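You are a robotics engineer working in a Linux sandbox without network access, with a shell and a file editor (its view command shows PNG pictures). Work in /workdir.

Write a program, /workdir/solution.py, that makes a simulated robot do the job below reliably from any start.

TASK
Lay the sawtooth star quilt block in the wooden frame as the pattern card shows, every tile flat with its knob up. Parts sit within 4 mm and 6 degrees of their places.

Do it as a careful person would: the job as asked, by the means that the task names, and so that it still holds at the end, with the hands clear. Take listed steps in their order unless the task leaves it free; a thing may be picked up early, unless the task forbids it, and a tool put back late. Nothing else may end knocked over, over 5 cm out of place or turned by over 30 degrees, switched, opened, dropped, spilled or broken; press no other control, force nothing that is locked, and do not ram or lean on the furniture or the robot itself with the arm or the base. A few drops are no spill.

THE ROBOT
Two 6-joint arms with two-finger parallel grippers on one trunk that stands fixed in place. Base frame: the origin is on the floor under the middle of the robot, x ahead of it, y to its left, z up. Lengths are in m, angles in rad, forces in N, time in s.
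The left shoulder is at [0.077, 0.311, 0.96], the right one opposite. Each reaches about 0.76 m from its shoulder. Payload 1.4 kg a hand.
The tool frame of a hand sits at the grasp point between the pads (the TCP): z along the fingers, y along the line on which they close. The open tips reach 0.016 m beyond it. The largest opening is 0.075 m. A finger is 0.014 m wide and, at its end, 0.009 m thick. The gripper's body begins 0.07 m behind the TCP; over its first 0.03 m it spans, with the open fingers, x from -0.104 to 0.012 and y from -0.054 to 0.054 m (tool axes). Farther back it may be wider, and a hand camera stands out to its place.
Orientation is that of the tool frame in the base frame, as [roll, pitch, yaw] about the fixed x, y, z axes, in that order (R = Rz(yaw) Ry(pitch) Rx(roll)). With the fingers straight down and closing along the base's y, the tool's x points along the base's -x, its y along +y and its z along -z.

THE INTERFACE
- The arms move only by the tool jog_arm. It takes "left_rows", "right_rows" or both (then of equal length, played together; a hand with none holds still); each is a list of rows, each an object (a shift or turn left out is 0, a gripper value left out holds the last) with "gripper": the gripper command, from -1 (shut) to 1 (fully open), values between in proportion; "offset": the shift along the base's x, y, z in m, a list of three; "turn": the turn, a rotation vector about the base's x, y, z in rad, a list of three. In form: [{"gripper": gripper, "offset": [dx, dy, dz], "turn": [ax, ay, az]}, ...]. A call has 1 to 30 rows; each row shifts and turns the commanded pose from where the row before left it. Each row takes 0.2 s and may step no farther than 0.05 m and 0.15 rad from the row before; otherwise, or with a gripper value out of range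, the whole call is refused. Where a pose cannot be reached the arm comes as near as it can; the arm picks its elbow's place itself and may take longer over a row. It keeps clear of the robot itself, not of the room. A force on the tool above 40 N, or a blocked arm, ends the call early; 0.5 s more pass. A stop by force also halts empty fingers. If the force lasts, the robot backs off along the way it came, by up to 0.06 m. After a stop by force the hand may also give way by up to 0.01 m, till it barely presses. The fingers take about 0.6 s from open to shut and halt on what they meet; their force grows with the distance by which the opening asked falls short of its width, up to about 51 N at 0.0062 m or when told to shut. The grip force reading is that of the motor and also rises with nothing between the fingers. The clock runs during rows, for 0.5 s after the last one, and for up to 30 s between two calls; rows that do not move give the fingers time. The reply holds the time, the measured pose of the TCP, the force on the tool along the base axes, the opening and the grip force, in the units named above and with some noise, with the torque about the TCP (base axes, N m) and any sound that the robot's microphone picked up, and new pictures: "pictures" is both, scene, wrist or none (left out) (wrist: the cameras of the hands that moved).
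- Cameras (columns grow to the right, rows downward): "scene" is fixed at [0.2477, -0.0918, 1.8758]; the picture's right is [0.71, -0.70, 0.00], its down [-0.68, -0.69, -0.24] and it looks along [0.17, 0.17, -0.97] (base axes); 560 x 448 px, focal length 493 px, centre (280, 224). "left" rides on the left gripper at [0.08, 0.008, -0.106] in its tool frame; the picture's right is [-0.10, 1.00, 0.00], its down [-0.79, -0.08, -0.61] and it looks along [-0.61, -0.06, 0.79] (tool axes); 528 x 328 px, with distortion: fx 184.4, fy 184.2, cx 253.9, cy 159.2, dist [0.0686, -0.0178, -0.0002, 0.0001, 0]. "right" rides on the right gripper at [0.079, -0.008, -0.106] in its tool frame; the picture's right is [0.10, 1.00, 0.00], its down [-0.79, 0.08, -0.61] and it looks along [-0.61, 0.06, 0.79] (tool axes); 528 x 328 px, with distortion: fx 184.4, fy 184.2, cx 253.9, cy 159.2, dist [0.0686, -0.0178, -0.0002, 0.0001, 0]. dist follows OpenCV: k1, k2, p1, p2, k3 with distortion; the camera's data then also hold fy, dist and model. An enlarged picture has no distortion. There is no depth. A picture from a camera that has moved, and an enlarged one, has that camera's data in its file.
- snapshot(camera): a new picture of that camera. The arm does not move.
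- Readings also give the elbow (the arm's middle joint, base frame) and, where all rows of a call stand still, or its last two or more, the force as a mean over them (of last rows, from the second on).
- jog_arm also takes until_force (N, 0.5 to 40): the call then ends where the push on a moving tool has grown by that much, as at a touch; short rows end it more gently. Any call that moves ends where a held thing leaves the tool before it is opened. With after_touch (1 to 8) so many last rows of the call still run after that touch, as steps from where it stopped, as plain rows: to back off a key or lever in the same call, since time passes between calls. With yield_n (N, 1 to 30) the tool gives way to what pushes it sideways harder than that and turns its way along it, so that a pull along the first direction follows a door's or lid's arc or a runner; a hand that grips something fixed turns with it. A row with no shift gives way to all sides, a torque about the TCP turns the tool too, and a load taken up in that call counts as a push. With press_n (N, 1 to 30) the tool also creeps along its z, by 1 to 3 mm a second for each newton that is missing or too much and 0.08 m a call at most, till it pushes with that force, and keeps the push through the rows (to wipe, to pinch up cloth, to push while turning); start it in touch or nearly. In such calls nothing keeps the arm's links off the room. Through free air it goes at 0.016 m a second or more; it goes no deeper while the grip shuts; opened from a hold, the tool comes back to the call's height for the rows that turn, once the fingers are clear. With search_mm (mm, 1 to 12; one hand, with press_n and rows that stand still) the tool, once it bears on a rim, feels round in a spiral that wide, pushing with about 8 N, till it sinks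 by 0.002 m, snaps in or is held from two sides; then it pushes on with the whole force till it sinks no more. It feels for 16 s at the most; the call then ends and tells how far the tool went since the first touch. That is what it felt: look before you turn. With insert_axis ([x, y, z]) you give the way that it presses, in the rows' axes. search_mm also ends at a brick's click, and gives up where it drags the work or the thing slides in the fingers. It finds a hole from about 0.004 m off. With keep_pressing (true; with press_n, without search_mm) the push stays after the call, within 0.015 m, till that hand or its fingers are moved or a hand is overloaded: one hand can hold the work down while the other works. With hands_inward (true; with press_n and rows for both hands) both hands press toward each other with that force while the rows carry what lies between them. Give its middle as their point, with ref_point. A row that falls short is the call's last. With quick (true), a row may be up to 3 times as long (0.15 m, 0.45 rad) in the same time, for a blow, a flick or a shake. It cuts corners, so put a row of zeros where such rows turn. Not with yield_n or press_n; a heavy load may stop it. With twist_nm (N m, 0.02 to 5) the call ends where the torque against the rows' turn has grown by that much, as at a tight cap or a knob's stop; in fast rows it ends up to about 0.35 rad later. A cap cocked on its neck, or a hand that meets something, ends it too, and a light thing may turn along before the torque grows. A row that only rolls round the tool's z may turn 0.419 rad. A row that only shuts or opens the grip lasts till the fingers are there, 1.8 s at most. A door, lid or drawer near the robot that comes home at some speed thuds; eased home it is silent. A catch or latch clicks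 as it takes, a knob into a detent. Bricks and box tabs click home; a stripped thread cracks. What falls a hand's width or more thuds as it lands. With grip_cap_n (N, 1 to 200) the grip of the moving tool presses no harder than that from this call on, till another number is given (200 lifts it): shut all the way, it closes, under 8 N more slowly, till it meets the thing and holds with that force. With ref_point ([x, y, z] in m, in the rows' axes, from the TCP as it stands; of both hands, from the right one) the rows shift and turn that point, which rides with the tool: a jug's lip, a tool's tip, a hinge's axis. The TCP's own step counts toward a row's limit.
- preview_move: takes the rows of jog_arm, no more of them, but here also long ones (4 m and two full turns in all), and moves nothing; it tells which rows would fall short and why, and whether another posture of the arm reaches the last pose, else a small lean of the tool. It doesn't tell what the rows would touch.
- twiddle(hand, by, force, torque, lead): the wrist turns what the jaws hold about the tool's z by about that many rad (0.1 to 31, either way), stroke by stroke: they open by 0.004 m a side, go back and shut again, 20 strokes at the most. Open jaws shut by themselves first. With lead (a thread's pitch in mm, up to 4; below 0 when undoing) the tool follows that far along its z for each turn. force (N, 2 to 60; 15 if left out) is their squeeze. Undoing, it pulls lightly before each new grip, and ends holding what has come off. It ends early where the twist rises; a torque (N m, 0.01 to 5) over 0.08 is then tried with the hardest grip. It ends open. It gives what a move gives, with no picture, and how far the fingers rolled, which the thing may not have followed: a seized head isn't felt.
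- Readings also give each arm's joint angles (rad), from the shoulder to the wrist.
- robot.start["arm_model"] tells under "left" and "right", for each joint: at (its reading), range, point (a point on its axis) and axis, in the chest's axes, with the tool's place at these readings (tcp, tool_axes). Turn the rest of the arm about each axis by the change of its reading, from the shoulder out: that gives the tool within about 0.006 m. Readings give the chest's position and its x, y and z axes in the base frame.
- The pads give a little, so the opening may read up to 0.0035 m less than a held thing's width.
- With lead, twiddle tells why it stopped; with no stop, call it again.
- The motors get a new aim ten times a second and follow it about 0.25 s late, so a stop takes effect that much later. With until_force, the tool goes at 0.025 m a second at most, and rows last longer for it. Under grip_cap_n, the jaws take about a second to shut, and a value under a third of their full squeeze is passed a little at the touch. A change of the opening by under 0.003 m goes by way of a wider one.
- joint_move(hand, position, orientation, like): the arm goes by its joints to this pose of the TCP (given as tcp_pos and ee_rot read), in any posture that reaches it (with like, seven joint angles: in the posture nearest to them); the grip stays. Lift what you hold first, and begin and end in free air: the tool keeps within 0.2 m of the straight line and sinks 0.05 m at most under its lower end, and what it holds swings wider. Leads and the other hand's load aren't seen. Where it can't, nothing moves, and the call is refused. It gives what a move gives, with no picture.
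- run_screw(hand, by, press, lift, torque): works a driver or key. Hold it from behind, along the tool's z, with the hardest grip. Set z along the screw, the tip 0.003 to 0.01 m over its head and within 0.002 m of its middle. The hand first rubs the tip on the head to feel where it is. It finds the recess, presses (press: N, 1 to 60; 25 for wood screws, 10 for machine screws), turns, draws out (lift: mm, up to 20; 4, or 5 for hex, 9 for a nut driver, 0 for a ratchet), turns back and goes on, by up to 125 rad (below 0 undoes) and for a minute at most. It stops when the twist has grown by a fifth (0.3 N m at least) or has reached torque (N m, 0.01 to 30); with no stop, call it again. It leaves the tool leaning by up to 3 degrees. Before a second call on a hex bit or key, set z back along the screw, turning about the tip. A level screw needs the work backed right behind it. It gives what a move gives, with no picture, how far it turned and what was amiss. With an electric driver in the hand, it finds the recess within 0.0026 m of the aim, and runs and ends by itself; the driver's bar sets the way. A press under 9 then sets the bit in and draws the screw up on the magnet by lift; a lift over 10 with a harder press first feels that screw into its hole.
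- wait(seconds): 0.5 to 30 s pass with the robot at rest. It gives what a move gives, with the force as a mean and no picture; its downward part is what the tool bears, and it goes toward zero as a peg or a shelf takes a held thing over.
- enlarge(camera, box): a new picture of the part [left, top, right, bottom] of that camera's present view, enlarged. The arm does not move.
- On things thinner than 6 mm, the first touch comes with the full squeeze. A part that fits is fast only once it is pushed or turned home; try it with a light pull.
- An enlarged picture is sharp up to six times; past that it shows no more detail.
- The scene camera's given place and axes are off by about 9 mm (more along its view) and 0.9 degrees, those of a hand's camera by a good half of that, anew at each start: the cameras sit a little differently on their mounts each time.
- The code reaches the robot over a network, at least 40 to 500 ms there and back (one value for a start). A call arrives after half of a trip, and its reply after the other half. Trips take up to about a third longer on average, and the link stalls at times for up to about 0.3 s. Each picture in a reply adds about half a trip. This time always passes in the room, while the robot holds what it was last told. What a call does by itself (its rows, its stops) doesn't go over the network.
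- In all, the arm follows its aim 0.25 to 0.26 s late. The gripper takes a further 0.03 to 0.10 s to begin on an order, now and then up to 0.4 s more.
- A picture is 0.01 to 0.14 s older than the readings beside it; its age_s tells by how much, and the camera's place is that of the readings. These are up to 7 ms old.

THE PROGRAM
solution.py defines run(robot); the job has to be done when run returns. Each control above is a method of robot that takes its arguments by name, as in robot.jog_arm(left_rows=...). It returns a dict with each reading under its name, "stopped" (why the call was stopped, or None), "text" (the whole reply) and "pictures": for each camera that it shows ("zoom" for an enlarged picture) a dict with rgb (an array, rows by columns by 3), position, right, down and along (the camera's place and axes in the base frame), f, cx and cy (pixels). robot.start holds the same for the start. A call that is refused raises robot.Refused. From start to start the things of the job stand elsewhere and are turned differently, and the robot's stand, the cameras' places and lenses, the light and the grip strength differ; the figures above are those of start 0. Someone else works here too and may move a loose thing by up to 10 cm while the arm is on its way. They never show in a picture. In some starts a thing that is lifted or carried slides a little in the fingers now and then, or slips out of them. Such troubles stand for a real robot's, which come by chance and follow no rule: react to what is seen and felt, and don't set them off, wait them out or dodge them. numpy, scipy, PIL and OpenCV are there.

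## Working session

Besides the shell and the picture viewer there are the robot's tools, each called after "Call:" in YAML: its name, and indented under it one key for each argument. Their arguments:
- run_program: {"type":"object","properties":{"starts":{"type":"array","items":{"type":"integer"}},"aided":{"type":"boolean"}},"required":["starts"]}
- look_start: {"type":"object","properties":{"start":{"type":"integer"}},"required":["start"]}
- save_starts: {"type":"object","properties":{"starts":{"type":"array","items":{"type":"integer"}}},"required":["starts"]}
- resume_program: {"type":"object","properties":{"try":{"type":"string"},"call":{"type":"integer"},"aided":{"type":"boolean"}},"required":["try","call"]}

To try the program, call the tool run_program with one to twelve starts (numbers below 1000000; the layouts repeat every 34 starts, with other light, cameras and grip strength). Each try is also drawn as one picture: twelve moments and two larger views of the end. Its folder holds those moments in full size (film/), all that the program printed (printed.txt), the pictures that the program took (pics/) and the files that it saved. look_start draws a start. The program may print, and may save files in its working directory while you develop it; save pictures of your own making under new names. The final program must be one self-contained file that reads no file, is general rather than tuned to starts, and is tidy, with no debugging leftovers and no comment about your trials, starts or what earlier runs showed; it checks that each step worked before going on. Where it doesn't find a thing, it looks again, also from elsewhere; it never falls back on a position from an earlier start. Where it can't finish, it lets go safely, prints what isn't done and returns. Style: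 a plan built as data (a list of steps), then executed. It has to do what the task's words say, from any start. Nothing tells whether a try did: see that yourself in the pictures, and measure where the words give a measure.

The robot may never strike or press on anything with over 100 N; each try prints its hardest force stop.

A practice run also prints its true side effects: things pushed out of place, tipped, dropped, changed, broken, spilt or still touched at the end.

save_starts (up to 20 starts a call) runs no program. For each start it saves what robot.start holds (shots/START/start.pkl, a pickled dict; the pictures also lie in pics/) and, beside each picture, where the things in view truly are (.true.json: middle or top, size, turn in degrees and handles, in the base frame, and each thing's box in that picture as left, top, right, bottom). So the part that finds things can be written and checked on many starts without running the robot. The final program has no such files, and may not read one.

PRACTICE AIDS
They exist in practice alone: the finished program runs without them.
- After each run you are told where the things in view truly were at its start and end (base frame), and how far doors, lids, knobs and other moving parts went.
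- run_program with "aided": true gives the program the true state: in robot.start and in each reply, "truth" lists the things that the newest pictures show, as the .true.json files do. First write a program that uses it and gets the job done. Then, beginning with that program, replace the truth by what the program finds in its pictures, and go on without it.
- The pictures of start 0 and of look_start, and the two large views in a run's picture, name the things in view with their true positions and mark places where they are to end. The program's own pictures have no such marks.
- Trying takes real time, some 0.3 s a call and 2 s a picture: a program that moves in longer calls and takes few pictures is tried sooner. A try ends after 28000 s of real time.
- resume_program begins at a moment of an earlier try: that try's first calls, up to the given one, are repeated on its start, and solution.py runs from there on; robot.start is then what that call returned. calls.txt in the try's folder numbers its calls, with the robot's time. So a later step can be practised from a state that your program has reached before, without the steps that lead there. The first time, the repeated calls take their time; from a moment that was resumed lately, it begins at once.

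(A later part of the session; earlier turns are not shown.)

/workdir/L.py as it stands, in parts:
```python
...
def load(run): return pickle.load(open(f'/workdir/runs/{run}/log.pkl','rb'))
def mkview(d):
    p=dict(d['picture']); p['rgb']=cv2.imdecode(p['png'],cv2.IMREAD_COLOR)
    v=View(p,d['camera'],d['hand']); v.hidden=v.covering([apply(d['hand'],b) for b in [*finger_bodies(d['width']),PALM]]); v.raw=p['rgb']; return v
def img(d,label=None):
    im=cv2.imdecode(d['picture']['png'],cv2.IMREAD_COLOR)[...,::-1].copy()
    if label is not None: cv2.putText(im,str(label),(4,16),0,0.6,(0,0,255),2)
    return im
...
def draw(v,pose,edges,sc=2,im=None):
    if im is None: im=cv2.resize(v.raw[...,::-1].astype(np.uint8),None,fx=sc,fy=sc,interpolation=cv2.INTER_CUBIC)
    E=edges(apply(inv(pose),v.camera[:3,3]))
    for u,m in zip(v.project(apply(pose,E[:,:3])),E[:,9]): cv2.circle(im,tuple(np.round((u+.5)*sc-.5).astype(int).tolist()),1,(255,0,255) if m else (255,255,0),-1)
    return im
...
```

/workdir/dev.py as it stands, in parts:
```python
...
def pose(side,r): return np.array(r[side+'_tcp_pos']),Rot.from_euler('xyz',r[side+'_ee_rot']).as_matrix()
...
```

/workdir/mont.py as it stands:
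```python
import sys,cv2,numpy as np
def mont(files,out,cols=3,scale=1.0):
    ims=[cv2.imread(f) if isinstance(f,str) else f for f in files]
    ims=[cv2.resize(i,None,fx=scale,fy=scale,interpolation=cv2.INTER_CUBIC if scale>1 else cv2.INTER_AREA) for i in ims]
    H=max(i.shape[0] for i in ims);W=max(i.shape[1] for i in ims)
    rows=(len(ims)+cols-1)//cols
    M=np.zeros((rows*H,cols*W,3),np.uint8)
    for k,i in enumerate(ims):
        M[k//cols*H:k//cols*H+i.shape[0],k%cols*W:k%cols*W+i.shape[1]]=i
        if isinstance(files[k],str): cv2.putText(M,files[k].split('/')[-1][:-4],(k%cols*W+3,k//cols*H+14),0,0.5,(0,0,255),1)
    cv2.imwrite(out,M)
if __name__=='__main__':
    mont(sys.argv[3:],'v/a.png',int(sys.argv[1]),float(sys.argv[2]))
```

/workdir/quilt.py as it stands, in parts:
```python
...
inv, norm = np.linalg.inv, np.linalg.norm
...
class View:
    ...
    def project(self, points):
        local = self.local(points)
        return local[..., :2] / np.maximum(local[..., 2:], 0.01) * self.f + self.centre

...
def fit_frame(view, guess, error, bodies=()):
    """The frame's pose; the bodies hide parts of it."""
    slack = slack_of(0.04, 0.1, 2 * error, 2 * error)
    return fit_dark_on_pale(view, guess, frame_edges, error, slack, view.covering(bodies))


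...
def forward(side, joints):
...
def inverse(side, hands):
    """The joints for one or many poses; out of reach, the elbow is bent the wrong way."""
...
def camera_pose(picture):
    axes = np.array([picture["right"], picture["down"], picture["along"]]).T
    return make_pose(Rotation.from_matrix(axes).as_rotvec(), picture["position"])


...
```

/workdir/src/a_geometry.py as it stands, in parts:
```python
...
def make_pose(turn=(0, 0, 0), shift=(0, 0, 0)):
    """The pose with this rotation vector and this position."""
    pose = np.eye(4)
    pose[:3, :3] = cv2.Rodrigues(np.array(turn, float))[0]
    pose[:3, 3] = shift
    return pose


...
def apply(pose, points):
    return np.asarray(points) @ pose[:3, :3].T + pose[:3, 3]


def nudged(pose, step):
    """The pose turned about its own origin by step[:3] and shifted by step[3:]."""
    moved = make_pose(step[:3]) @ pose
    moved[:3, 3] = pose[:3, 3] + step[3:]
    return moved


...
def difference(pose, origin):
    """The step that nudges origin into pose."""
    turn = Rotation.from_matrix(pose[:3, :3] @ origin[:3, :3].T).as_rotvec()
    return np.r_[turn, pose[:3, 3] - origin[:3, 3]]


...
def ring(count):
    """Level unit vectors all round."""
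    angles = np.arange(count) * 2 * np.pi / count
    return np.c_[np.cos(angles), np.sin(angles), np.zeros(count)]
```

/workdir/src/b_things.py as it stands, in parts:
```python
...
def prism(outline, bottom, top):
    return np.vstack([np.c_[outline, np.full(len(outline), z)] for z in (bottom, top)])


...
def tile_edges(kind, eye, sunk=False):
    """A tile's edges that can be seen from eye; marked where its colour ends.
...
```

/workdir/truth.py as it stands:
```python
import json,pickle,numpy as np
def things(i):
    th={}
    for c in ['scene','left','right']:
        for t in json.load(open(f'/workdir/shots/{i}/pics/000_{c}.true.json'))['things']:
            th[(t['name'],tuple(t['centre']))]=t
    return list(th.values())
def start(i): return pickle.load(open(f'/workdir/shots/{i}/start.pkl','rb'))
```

View /workdir/v/a.png

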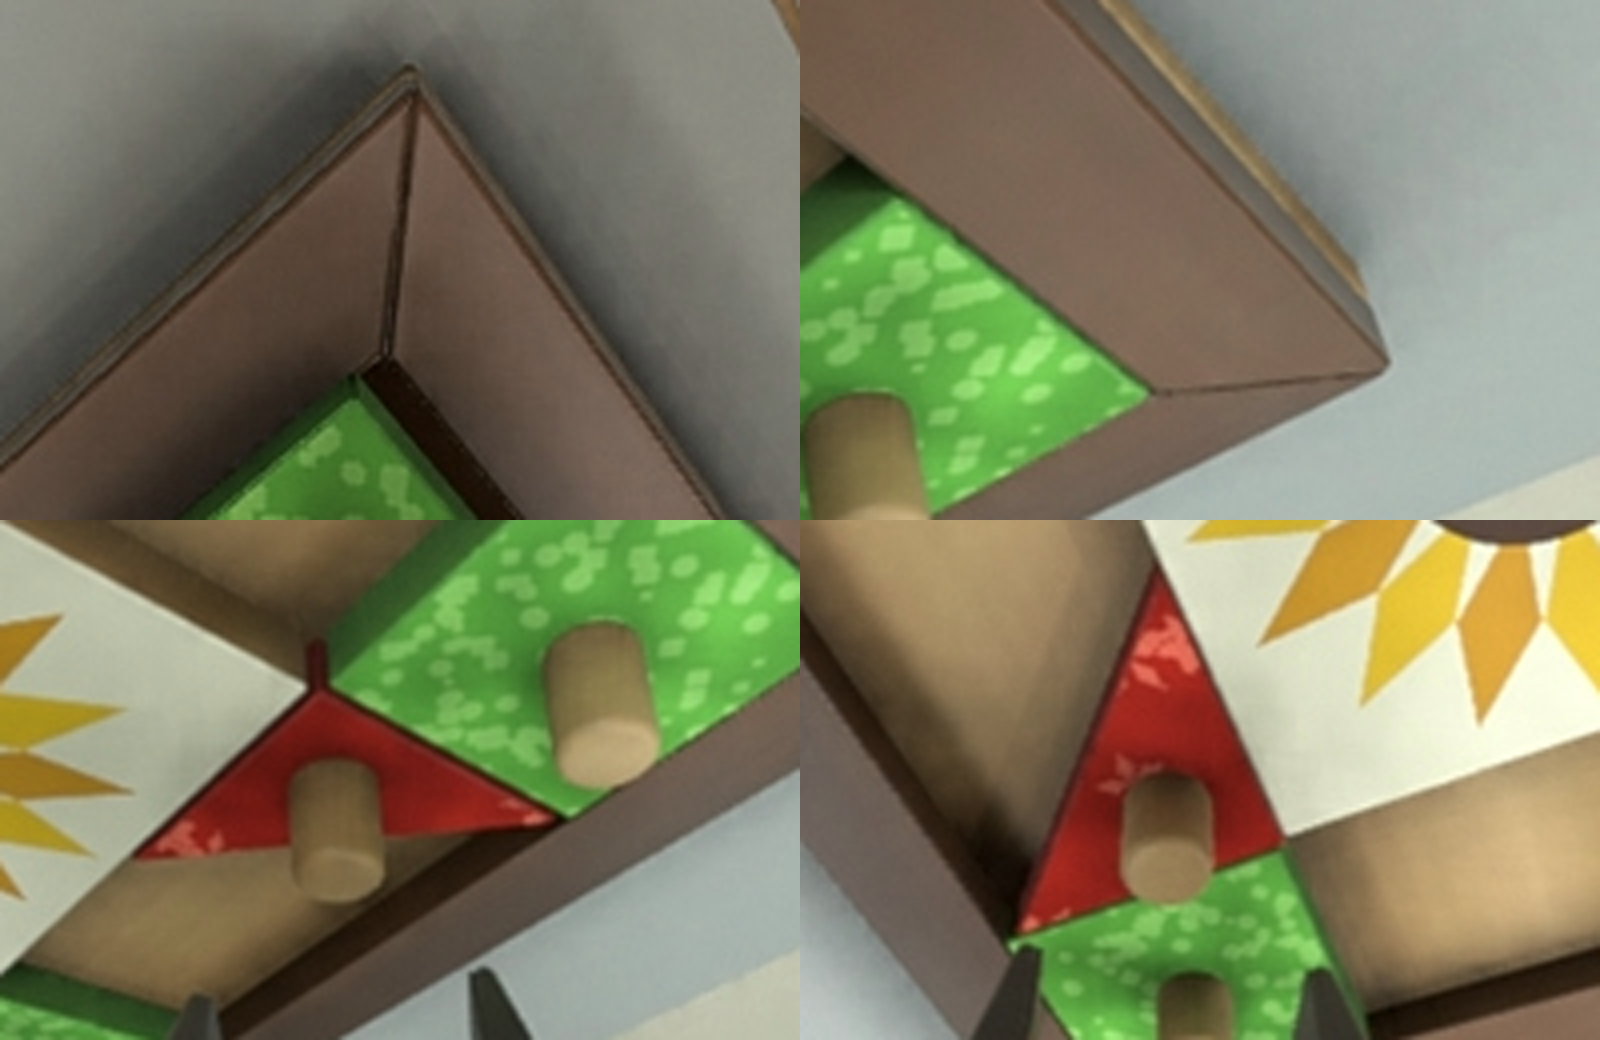

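```bash
cd /workdir; cat > t14.py <<'EOF'
from L import *
import sys
np.set_printoptions(precision=0,suppress=True,linewidth=200,formatter={'float':lambda x:f'{x:4.0f}'})
for run in sys.argv[1:]:
    log=load(run); print(run)
    # offset of the aim from its expected lead, per move (moves only)
    out=[]
    for m in log['moves']:
        e=1000*(m['q']-m['goal']); 
        p=1000*difference(forward(m['side'],m['q']),forward(m['side'],m['goal']))
        out.append(f"{m['side'][0]}{m['goal'][0]:.1f}/{m['goal'][2]:.1f}:{norm(p[3:]):.0f}/{norm(p[:3]):.0f}")
    print(' '.join(out))
EOF
python3 t14.py 009_start0 009_start7 009_start9
```

```text
009_start0
l-0.7/1.4:2/7 l-0.7/1.2:1/6 l-0.5/1.2:3/13 l-0.6/1.0:1/5 l0.7/1.7:4/15 r0.7/1.1:2/4 r0.9/1.0:2/7 r0.7/1.0:5/19 r0.8/0.8:2/7 r-0.7/1.8:4/22 l-0.4/0.9:1/1 l0.2/1.9:3/8 l0.1/1.1:1/4 l-0.5/1.2:3/11 l-0.8/1.7:1/13 l0.7/1.7:7/24 r0.2/1.9:3/19 r-0.7/1.8:3/11 l0.3/1.7:1/7 l0.3/1.7:1/1 l0.3/1.7:1/2 l-0.4/0.8:3/15 l-0.4/0.9:6/15 l-0.4/0.8:5/10 l0.7/1.7:2/8 r0.4/0.7:5/15 r0.4/0.8:2/5 r0.4/0.8:8/19 r1.0/1.8:2/4 r1.0/1.8:6/12 r1.0/1.8:2/4 r1.0/1.8:0/0 r0.5/1.5:1/14 r0.5/1.5:3/11 r0.5/1.5:1/2 r0.8/1.2:1/9 r0.8/1.3:3/5 r0.8/1.2:2/6 r0.8/1.3:2/5 r0.8/1.2:1/6 r0.8/1.3:1/4 r0.8/1.2:1/2 r0.8/1.4:2/4 r0.8/1.2:2/6 r0.8/1.4:2/2 r0.8/1.2:2/4 r0.8/1.3:1/8 r0.8/1.3:3/10 r0.8/1.2:2/4 r0.8/1.3:3/5 r0.8/1.2:2/6 r0.8/1.4:2/4 r0.8/1.2:2/5 r0.8/1.3:2/6 r0.8/1.3:1/5 r0.8/1.2:4/9 r0.8/1.4:2/5 r0.8/1.2:2/2 r0.8/1.4:1/7 r0.8/1.2:3/3 r0.8/1.4:2/5 r0.8/1.2:1/2 r0.8/1.4:2/3 r0.8/1.2:2/5 r0.8/1.4:1/4 r0.8/1.2:1/5 r0.8/1.3:1/5 r0.8/1.3:2/1 r-0.7/1.7:4/14 l-0.1/0.9:3/5 l-0.1/0.9:3/3 l-0.1/0.9:9/14 l-0.6/1.4:7/15 l-0.6/1.4:2/4 l-0.6/1.4:4/6 l-0.6/1.4:4/11 l-0.6/1.4:1/7 l-0.6/1.4:3/0 l0.3/2.3:4/14 l0.2/2.3:3/3 l0.3/2.3:3/10 l-0.7/1.4:2/21 l-0.7/1.5:1/5 l-0.7/1.5:1/4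 l-0.7/1.4:2/8 l0.0/0.8:4/12 l0.0/0.9:2/10 l0.0/0.8:9/7 l-0.3/2.3:5/9 l-0.3/1.4:2/14 l-0.3/1.3:3/8 l-0.1/1.9:2/19 l-0.1/1.9:1/7 l-0.1/1.9:1/2 l-0.6/1.8:3/20 l-0.7/1.8:3/13 l-0.7/1.8:3/7 l-0.6/1.8:2/7 l-0.5/1.5:6/21 l-0.5/1.6:2/4 l-0.5/1.6:3/4 l-0.5/1.5:2/10 l-0.5/1.5:2/5 l-0.5/1.5:3/3 l0.7/1.8:2/8 r0.4/0.9:4/8 r0.4/1.0:1/7 r0.4/1.0:2/8 r0.9/1.0:2/19 r0.9/1.1:1/4 r0.9/1.0:3/7 r0.8/1.1:2/4 r0.8/1.0:3/5 r0.8/1.0:3/7 r0.8/1.0:1/13 r0.8/1.0:2/1 r0.8/1.0:2/5 r0.8/1.1:2/2 r0.8/1.0:3/6 r0.8/1.0:3/8 r0.8/1.0:1/11 r0.8/1.0:2/7 r0.8/1.0:3/3 r-0.1/1.7:4/7 r-0.1/1.8:1/6 r-0.1/1.7:1/3 r0.6/1.0:3/5 r0.6/1.1:2/6 r0.6/1.1:4/6 r-0.7/1.7:5/20 l-0.0/1.8:3/15 l-0.0/1.8:2/5 l-0.0/1.8:4/4 l-0.5/0.8:2/18 l-0.5/0.9:3/16 l-0.5/0.9:2/1 l-0.5/0.9:5/4 l0.7/1.8:3/9 r0.4/0.6:4/4 r0.4/0.5:3/5 r0.4/0.6:5/9 r0.4/0.4:6/12 r0.4/0.9:1/6 r-0.7/1.7:4/8 l0.2/1.9:2/26 l0.1/1.1:9/18 l-0.5/1.2:8/44 l-0.8/1.7:4/32 l0.7/1.8:3/28 r0.2/1.9:5/18 r0.1/1.1:2/2 r-0.7/1.7:3/6 l0.7/2.0:5/38 l0.7/2.0:6/40 l0.7/2.0:5/25 l-0.5/1.3:5/42 l-0.5/1.3:2/38 l-0.5/1.3:9/57 l-0.5/1.2:19/11 l-0.5/1.3:10/13 l-0.5/1.3:9/58 l-0.5/1.2:13/12 l-0.5/1.2:13/10 l-0.5/1.2:14/16 l-0.5/1.2:16/16 l-0.5/1.3:8/19 l-0.5/1.2:8/51 l-0.5/1.2:13/15 l-0.5/1.2:15/12 l-0.5/1.1:25/25 l-0.5/1.2:5/36 l-0.5/1.3:7/60 l-0.5/1.2:11/62 l-0.5/1.2:11/11 l-0.5/1.2:16/10 l-0.5/1.2:17/18 l-0.5/1.2:15/12 l-0.5/1.2:20/27 l-0.5/1.2:9/12 l-0.5/1.2:11/64 l-0.5/1.2:9/24 l-0.5/1.2:50/39 l-0.5/1.3:47/107 l-0.5/1.4:52/141 l-0.5/0.4:14/57 l-0.5/1.3:23/95 l-0.5/1.3:25/96 l-0.5/1.2:21/83 l-0.5/1.2:19/78 l-0.5/1.4:20/79 l-0.5/1.3:20/77 l-0.5/1.3:21/83 l-0.5/1.2:22/87 l-0.5/1.2:20/75 l-0.5/1.2:21/81 l-0.5/1.2:21/87 l-0.5/1.2:20/80 l-0.5/1.2:19/77 l-0.5/1.2:21/83 l-0.5/1.3:19/77 l-0.5/1.2:23/96 l-0.5/1.2:20/80 l-0.5/1.2:17/71 l-0.5/1.3:21/87 l-0.5/1.4:20/81 l-0.5/1.3:19/78 l-0.5/1.2:19/77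 l-0.5/1.2:21/86 l-0.5/1.2:19/80 l-0.5/1.2:21/83 l-0.5/1.1:18/77 l-0.5/1.1:18/79 l-0.5/1.1:20/82 l-0.5/1.1:19/81 l-0.5/1.1:19/78 l-0.5/1.2:19/81 l-0.5/1.1:18/77 l-0.5/1.1:17/77 l-0.5/1.1:19/78 l-0.5/1.1:19/79
009_start7
l-0.7/1.4:4/7 l-0.6/1.0:1/7 l-0.8/1.1:1/6 l-0.7/0.9:1/7 l0.7/1.8:2/19 r0.7/1.1:1/4 r0.6/1.1:3/5 r0.7/1.2:3/5 r0.6/1.0:4/7 r0.5/0.9:10/24 r-0.7/1.8:2/7 l-0.1/2.0:4/19 l-0.0/1.2:3/7 l-0.5/0.7:3/9 l-0.9/1.3:0/3 l0.8/1.7:3/10 r-0.2/1.7:5/8 r0.2/0.9:3/4 r0.2/1.0:2/2 r0.2/1.0:7/18 r0.7/1.4:5/11 r0.7/1.4:3/13 r0.7/1.4:4/5 r0.7/1.2:1/3 r0.7/1.0:5/5 r0.7/1.1:4/3 r0.7/0.8:4/11 r0.7/1.0:5/18 r0.7/1.1:3/6 r0.7/1.0:6/8 r0.7/0.8:3/17 r0.7/1.0:3/13 r0.7/0.9:2/3 r-0.7/1.8:3/11 l0.2/1.8:4/7 l0.2/1.9:2/5 l0.2/1.8:1/2 l-0.7/1.4:3/8 l-0.7/1.4:2/3 l-0.7/1.3:2/7 l-0.6/2.2:3/11 l-0.6/2.2:3/3 l-0.6/2.2:4/10 l-0.9/0.8:6/12 l-0.9/0.9:6/10 l-0.9/0.8:2/9 l0.8/1.7:2/10 r0.1/1.6:2/8 r0.0/1.6:1/4 r0.0/1.6:1/0 r0.4/0.9:5/17 r0.4/0.9:2/7 r0.4/0.8:3/8 r-0.7/1.8:3/7 l-0.0/0.8:9/18 l-0.0/0.8:2/6 l-0.0/0.8:7/11 l-0.6/1.4:2/4 l-0.6/1.4:1/6 l-0.6/1.4:2/6 l0.8/1.7:3/11 r0.7/0.9:6/9 r0.6/0.9:3/8 r0.6/0.8:2/5 r0.6/0.8:5/9 r0.6/0.9:4/16 r0.6/0.8:4/5 r0.6/1.1:6/12 r0.6/1.0:5/15 r0.6/1.0:5/9 r0.6/1.1:3/11 r0.6/1.2:5/9 r0.6/1.2:2/19 r0.6/1.3:1/5 r0.6/1.2:4/5 r0.6/1.1:3/7 r0.6/1.0:5/15 r0.6/1.0:6/7 r0.6/1.2:6/22 r0.6/1.2:3/13 r0.6/1.2:3/7 r0.6/1.0:1/5 r0.6/1.0:1/6 r0.6/1.0:5/9 r0.6/1.2:3/13 r0.6/1.2:2/1 r0.6/1.0:3/9 r0.6/1.2:4/16 r0.6/1.1:3/4 r-0.7/1.8:1/8 l-0.5/1.4:6/10 l-0.5/1.5:2/10 l-0.5/1.5:2/5 l-0.7/1.1:2/11 l-0.6/1.1:1/4 l-0.6/1.0:2/5 l-0.6/0.9:2/9 l0.7/1.7:5/15 r0.4/2.3:3/8 r0.4/2.4:3/15 r0.4/2.3:3/11 r0.4/2.3:1/11 r0.4/2.5:3/20 r0.4/2.5:3/8 r0.4/2.4:2/9 r0.5/1.9:3/11 r0.6/1.9:2/10 r0.6/1.9:0/5 r0.5/1.9:1/3 r0.5/1.8:2/3 r0.7/1.6:1/3 r0.7/1.7:5/16 r0.7/1.7:1/6 r0.7/1.6:1/9 r0.7/1.6:2/8 r0.7/1.2:5/17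 r0.7/1.7:2/10 r0.7/1.7:2/3 r0.7/1.6:2/3 r0.7/1.7:2/10 r0.7/1.6:1/3 r0.7/1.7:3/17 r0.7/1.6:1/6 r0.7/1.5:2/4 r0.7/1.6:1/7 r0.7/1.7:1/11 r0.7/1.6:1/2 r0.3/1.6:4/7 r0.3/1.7:2/2 r0.3/1.6:2/7 r0.5/1.1:3/14 r0.5/1.2:7/24 r0.5/1.2:3/5 r0.5/1.2:2/11 r0.5/1.1:2/8 r0.5/1.1:4/17 r0.5/1.2:1/7 r0.5/1.1:2/9 r0.5/1.3:3/11 r0.5/1.2:4/12 r0.5/1.1:3/11 r0.5/1.2:12/30 r0.5/1.3:2/13 r0.5/1.3:3/6 r0.5/1.2:3/17 r0.5/1.2:2/10 r0.5/1.2:2/10 r0.5/1.4:1/8 r0.5/1.4:3/5 r0.5/1.3:2/8 r0.5/1.3:1/9 r0.5/1.3:2/6 r0.5/1.2:1/7 r0.5/1.3:6/23 r0.5/1.4:3/5 r0.5/1.3:2/5 r0.5/1.2:2/12 r0.5/1.3:1/4 r0.5/1.2:2/7
009_start9
l-0.7/1.4:2/11 l-0.5/1.1:2/6 l-0.7/1.1:2/7 l-0.6/0.8:2/3 l0.7/1.8:2/8 r0.7/1.1:3/9 r0.7/1.1:1/8 r0.5/1.1:4/6 r0.6/0.8:3/7 r0.3/1.3:2/6 r-0.7/1.8:4/11 l0.0/1.8:2/14 l0.1/1.4:2/11 l-0.4/1.4:2/11 l-0.8/1.3:2/1 l0.7/1.8:3/31 r0.0/1.8:2/12 r-0.7/1.8:4/18 l0.2/0.8:4/11 l0.2/0.9:3/2 l0.2/0.8:6/14 l-0.4/0.8:4/18 l-0.4/0.8:3/12 l-0.4/0.7:4/10 l0.7/1.8:7/43 r0.1/1.3:1/13 r0.1/1.3:1/7 r0.1/1.3:2/3 r0.8/0.8:4/21 r0.8/0.9:5/16 r0.8/0.9:6/16 r0.8/0.8:8/19 r0.8/0.9:16/34 r0.8/0.9:5/16 r0.8/0.7:3/0 r-0.2/1.4:1/16 r-0.2/1.5:3/3 r-0.2/1.4:3/1 r0.6/1.2:2/10 r0.6/1.3:3/6 r0.6/1.2:2/2 r-0.7/1.8:4/14 l-0.4/0.7:2/13 l-0.4/0.7:4/6 l-0.4/0.7:9/17 l-0.6/0.8:2/24 l-0.6/0.9:4/8 l-0.6/0.8:7/8 l-0.2/0.7:4/16 l-0.2/0.8:4/7 l-0.2/0.7:7/11 l-0.5/0.8:8/25 l-0.5/1.0:6/8 l-0.5/0.9:6/16 l0.7/1.8:4/10 r0.3/2.3:4/19 r0.3/2.3:1/12 r0.3/2.2:4/9 r0.9/0.6:8/14 r0.9/0.7:5/19 r0.9/0.8:6/20 r0.9/0.9:10/18 r0.9/0.7:8/14 r0.9/0.8:9/26 r0.9/1.0:9/12 r0.9/0.4:11/23 r0.9/0.6:12/26 r0.9/0.7:18/47 r0.9/0.8:10/30 r0.9/0.9:10/21 r0.9/0.8:12/19 r0.9/1.1:5/19 r0.9/0.9:7/17 r0.9/0.9:8/20 r0.9/0.3:6/18 r0.9/0.8:5/12 r0.9/0.4:6/15 r0.9/0.6:11/38 r0.9/0.5:5/11 r0.9/0.5:9/10 r0.9/0.8:8/14 r0.9/0.5:15/61 r0.9/0.5:9/20 r0.9/0.5:7/9 r0.9/0.5:5/6 r0.9/0.5:7/18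 r0.9/0.3:8/42 r0.9/0.4:8/15 r0.9/0.5:14/48
```

```bash
cd /workdir; cat > t15.py <<'EOF'
from L import *
log=load('009_start7'); V=log['views']
ms=np.array([difference(inv(d['hand'])@d['camera'],inv(V[100]['hand'])@V[100]['camera'])[:3] for d in V if d['side']==V[100]['side']])
print(1000*ms.std(0),1000*abs(ms).max(0))
print({k:v for k,v in V[100]['picture'].items() if k!='png'})
ims=[]
for run,i in (('009_start7',32),('009_start7',111),('009_start0',218),('009_start3',183),('009_start9',94),('009_start0',233)):
    d=load(run)['views'][i]; im=img(d); print(run,i,d['picture']['f'],im.shape,d['grip'] is not None)
    ims.append(cv2.resize(im[40:290,114:414],None,fx=1.75,fy=1.75,interpolation=cv2.INTER_CUBIC))
mont(ims,'v/a.png',3,1)
EOF
python3 t15.py; grep " grip " runs/009_start{0,3,9}/dbg.txt | awk '{print $1,$2,$3}' | tr '\n' ' ' | sed 's/runs\/009_//g; s/\/dbg.txt://g'
```

```text
[0.74 0.94 1.21] [2.51 2.74 4.95]
{'position': array([0.4 , 0.1 , 0.84]), 'right': array([ 0.73,  0.68, -0.07]), 'down': array([ 0.33, -0.25,  0.91]), 'along': array([ 0.6 , -0.69, -0.41]), 'f': 310.6, 'cx': 262.3, 'cy': 213.3, 'age_s': 0.054}
009_start7 32 517.0 (328, 528, 3) True
009_start7 111 516.7 (328, 528, 3) True
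009_start0 218 310.9 (328, 528, 3) True
009_start3 183 310.2 (328, 528, 3) True
009_start9 94 517.7 (328, 528, 3) True
009_start0 233 516.7 (328, 528, 3) True
start0 111.5 v30 start0 166.8 v41 start0 217.6 v54 start0 413.0 v123 start0 540.3 v151 start0 619.3 v169 start0 650.5 v174 start0 698.7 v184 start0 746.9 v194 start0 779.3 v202 start0 819.5 v211 start0 860.8 v222 start0 916.3 v233 start01041.6 v261 grip start3 118.8 v32 start3 171.4 v45 start3 209.0 v53 start3 259.2 v64 start3 299.9 v73 start3 342.3 v84 start3 431.6 v101 start3 489.9 v112 start3 614.3 v139 start3 656.5 v148 start3 700.5 v158 start3 757.3 v170 start3 800.6 v181 start3 865.0 v199 start3 906.0 v207 start31110.8 v252 grip start31167.6 v265 grip start31209.7 v274 grip start9 122.1 v33 start9 187.6 v43 start9 373.5 v75 start9 439.5 v86 start9 472.7 v94 start9 552.5 v106 
```

View /workdir/v/a.png

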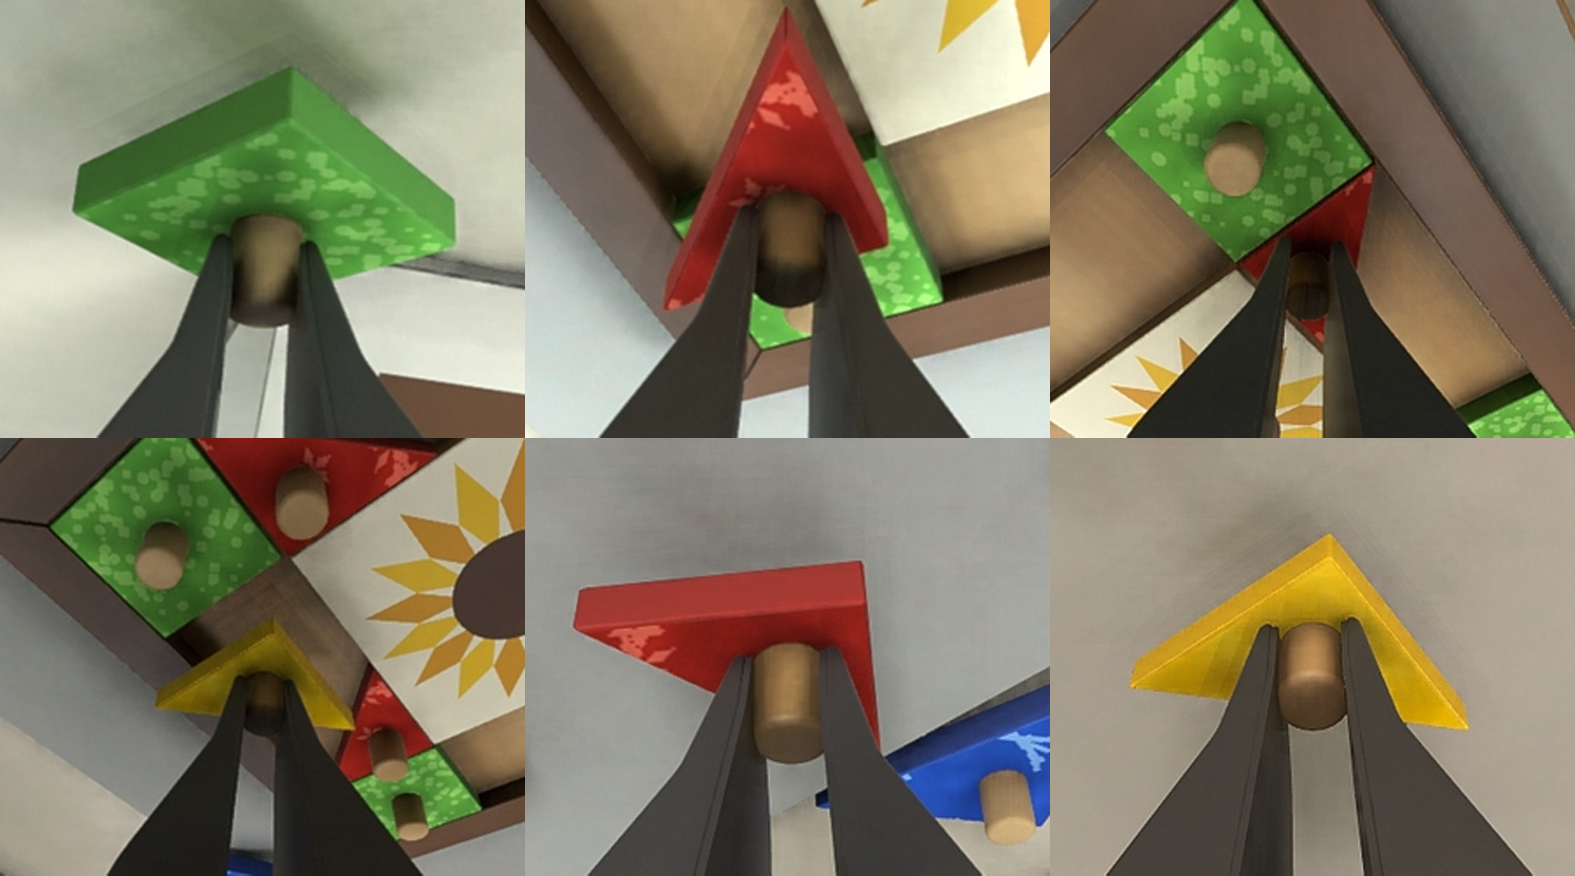

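```bash
cd /workdir; cat > t16.py <<'EOF'
from L import *
import truth
np.set_printoptions(precision=5)
for run,s in (('009_start7',7),('009_start0',0)):
    log=load(run); V=log['views']; st=truth.start(s)
    print(V[50]['picture']['right'],V[50]['picture']['position'])
    np.set_printoptions(precision=2)
    for side in ('left','right'):
        W=[d for d in V if d['side']==side]
        M=[inv(forward(side,d['q']))@camera_pose(d['picture']) for d in W]
        ref=M[0]; e=np.array([difference(m,ref) for m in M]); ref=nudged(ref,np.median(e,0))
        J=np.array([inverse(side,camera_pose(d['picture'])@inv(ref))-d['q'] for d in W])*1000
        rd=make_pose(Rotation.from_euler('xyz',st[side+'_ee_rot']).as_rotvec(),st[side+'_tcp_pos'])
        print(side,'start mount err',1000*difference(inv(rd)@camera_pose(st['pictures'][side]),ref))
        print(' joint creep sd',J.std(0),'max',abs(J).max(0),' pose sd',1000*(e-np.median(e,0)).std(0))
        same=np.array([J[i+1]-J[i] for i in range(len(W)-1) if W[i]['time']==W[i+1]['time']]); print(' between two pictures',same.std(0),len(same))
EOF
python3 t16.py
```

```text
[-0.645   0.7634 -0.0344] [ 0.3288 -0.0743  1.025 ]
left start mount err [-0.45  0.32 -0.01  0.39  0.17 -0.16]
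 joint creep sd [0.68 1.86 3.53 1.98 0.73 1.09] max [2.23 4.91 7.91 4.81 1.79 4.13]  pose sd [0.74 0.94 1.21 0.46 0.21 0.21]
 between two pictures [0.29 0.53 0.95 0.29 0.07 0.22] 12
right start mount err [ 0.09 -0.68  1.03  1.15 -0.31  0.1 ]
 joint creep sd [1.01 2.55 4.86 2.85 0.79 1.19] max [ 5.11  7.98 16.13  8.88  2.39  5.29]  pose sd [0.8  1.05 0.77 0.6  0.39 0.27]
 between two pictures [0.18 0.23 0.21 0.17 0.04 0.21] 6
[-0.73  0.68 -0.05] [0.25 0.03 0.8 ]
left start mount err [-0.57  1.33 -0.44 -0.06 -0.13 -0.21]
 joint creep sd [0.83 1.68 3.2  2.39 0.76 1.1 ] max [ 2.72  6.56 15.1  13.81  2.27  3.35]  pose sd [1.16 1.15 0.68 0.44 0.31 0.27]
 between two pictures [0.29 0.41 0.63 0.24 0.13 0.21] 14
right start mount err [ 0.56  1.26  0.36  0.23 -0.78  0.01]
 joint creep sd [0.81 1.5  2.58 1.92 0.73 0.96] max [2.63 5.38 9.25 7.14 2.22 2.74]  pose sd [0.73 1.22 0.66 0.36 0.38 0.32]
 between two pictures [0.22 0.49 0.66 0.96 0.22 0.16] 23
```

```bash
cd /workdir; cat > t17.py <<'EOF'
from L import *
X=[];Y=[]
for run,rng in (('009_start7',(35,49)),('009_start7',(97,107)),('009_start0',(125,140)),('009_start9',(45,59)),('009_start3',(114,128))):
    V=load(run)['views']; side=V[rng[0]]['side']
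    M=[inv(forward(side,d['q']))@camera_pose(d['picture']) for d in V if d['side']==side]
    ref=nudged(M[0],np.median([difference(m,M[0]) for m in M],0))
    A=[];B=[]
    for d in V[rng[0]:rng[1]]:
        v=mkview(d); f=fit_frame(v,d['frame'],0.005,[apply(d['hand']@d['grip'],prism(ring(12)[:,:2]*0.035,0,.009))] if d['grip'] is not None else [])
        if f.support<0.65: continue
        rel=inv(v.camera)@f.pose
        tip=inv(rel)@inv(ref)      # hand in frame axes by vision
        a=forward(side,d['q']); b=camera_pose(d['picture'])@inv(ref); c=f.pose@tip
        c=d['frame']*0+V[rng[0]]['frame']@tip
        A.append(c[:3,3]-a[:3,3]); B.append(c[:3,3]-b[:3,3])
    A=np.diff(A,axis=0)*1000;B=np.diff(B,axis=0)*1000
    print(run,rng,len(A),'step rms by reading',np.sqrt((A**2).mean(0)/2),'by camera place',np.sqrt((B**2).mean(0)/2))
EOF
python3 t17.py
```

```text
009_start7 (35, 49) 13 step rms by reading [0.41 0.48 0.17] by camera place [0.4  0.43 0.14]
009_start7 (97, 107) 9 step rms by reading [0.63 0.54 0.24] by camera place [0.56 0.45 0.32]
009_start0 (125, 140) 14 step rms by reading [0.13 0.24 0.19] by camera place [0.19 0.22 0.19]
009_start9 (45, 59) 13 step rms by reading [0.43 0.74 0.57] by camera place [0.54 0.4  0.46]
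009_start3 (114, 128) 10 step rms by reading [0.67 0.43 0.47] by camera place [0.7  0.41 0.43]
```

```bash
cd /workdir; cat > t18.py <<'EOF'
from L import *
V=load('009_start7')['views']; ims=[]
for i in (33,34,35,36,39,43,46,47):
    d=V[i]; v=mkview(d); g=V[i+1]['grip']
    im=draw(v,d['hand']@g,lambda e:tile_edges('square',e),3)
    u=v.project(apply(d['hand'],[0,0,0.02]))*3
    im=cv2.getRectSubPix(im,(520,330),(264*3.,160*3.)); cv2.putText(im,str(i),(4,16),0,0.6,(0,0,255),2); ims.append(im)
    print(i,1000*difference(g,V[33]['grip']))
mont(ims,'v/a.png',3,1)
EOF
python3 t18.py
```

```text
33 [  5.28 -10.62  -6.37  -0.34   0.24   0.61]
34 [ 1.15 -2.46 -8.41 -0.08  0.25  0.12]
35 [-13.53 -15.64 -16.07   0.46   0.15  -1.81]
36 [11.4  -3.89 -0.23  1.41 -0.11 -3.38]
39 [31.91 12.25  8.52  0.69 -0.26 -1.28]
43 [35.57 10.7  10.26  0.55 -0.42 -1.33]
46 [55.06  7.47  9.    1.7  -1.   -3.17]
47 [11.47 -0.59 -6.95  0.27 -0.26 -0.4 ]
```

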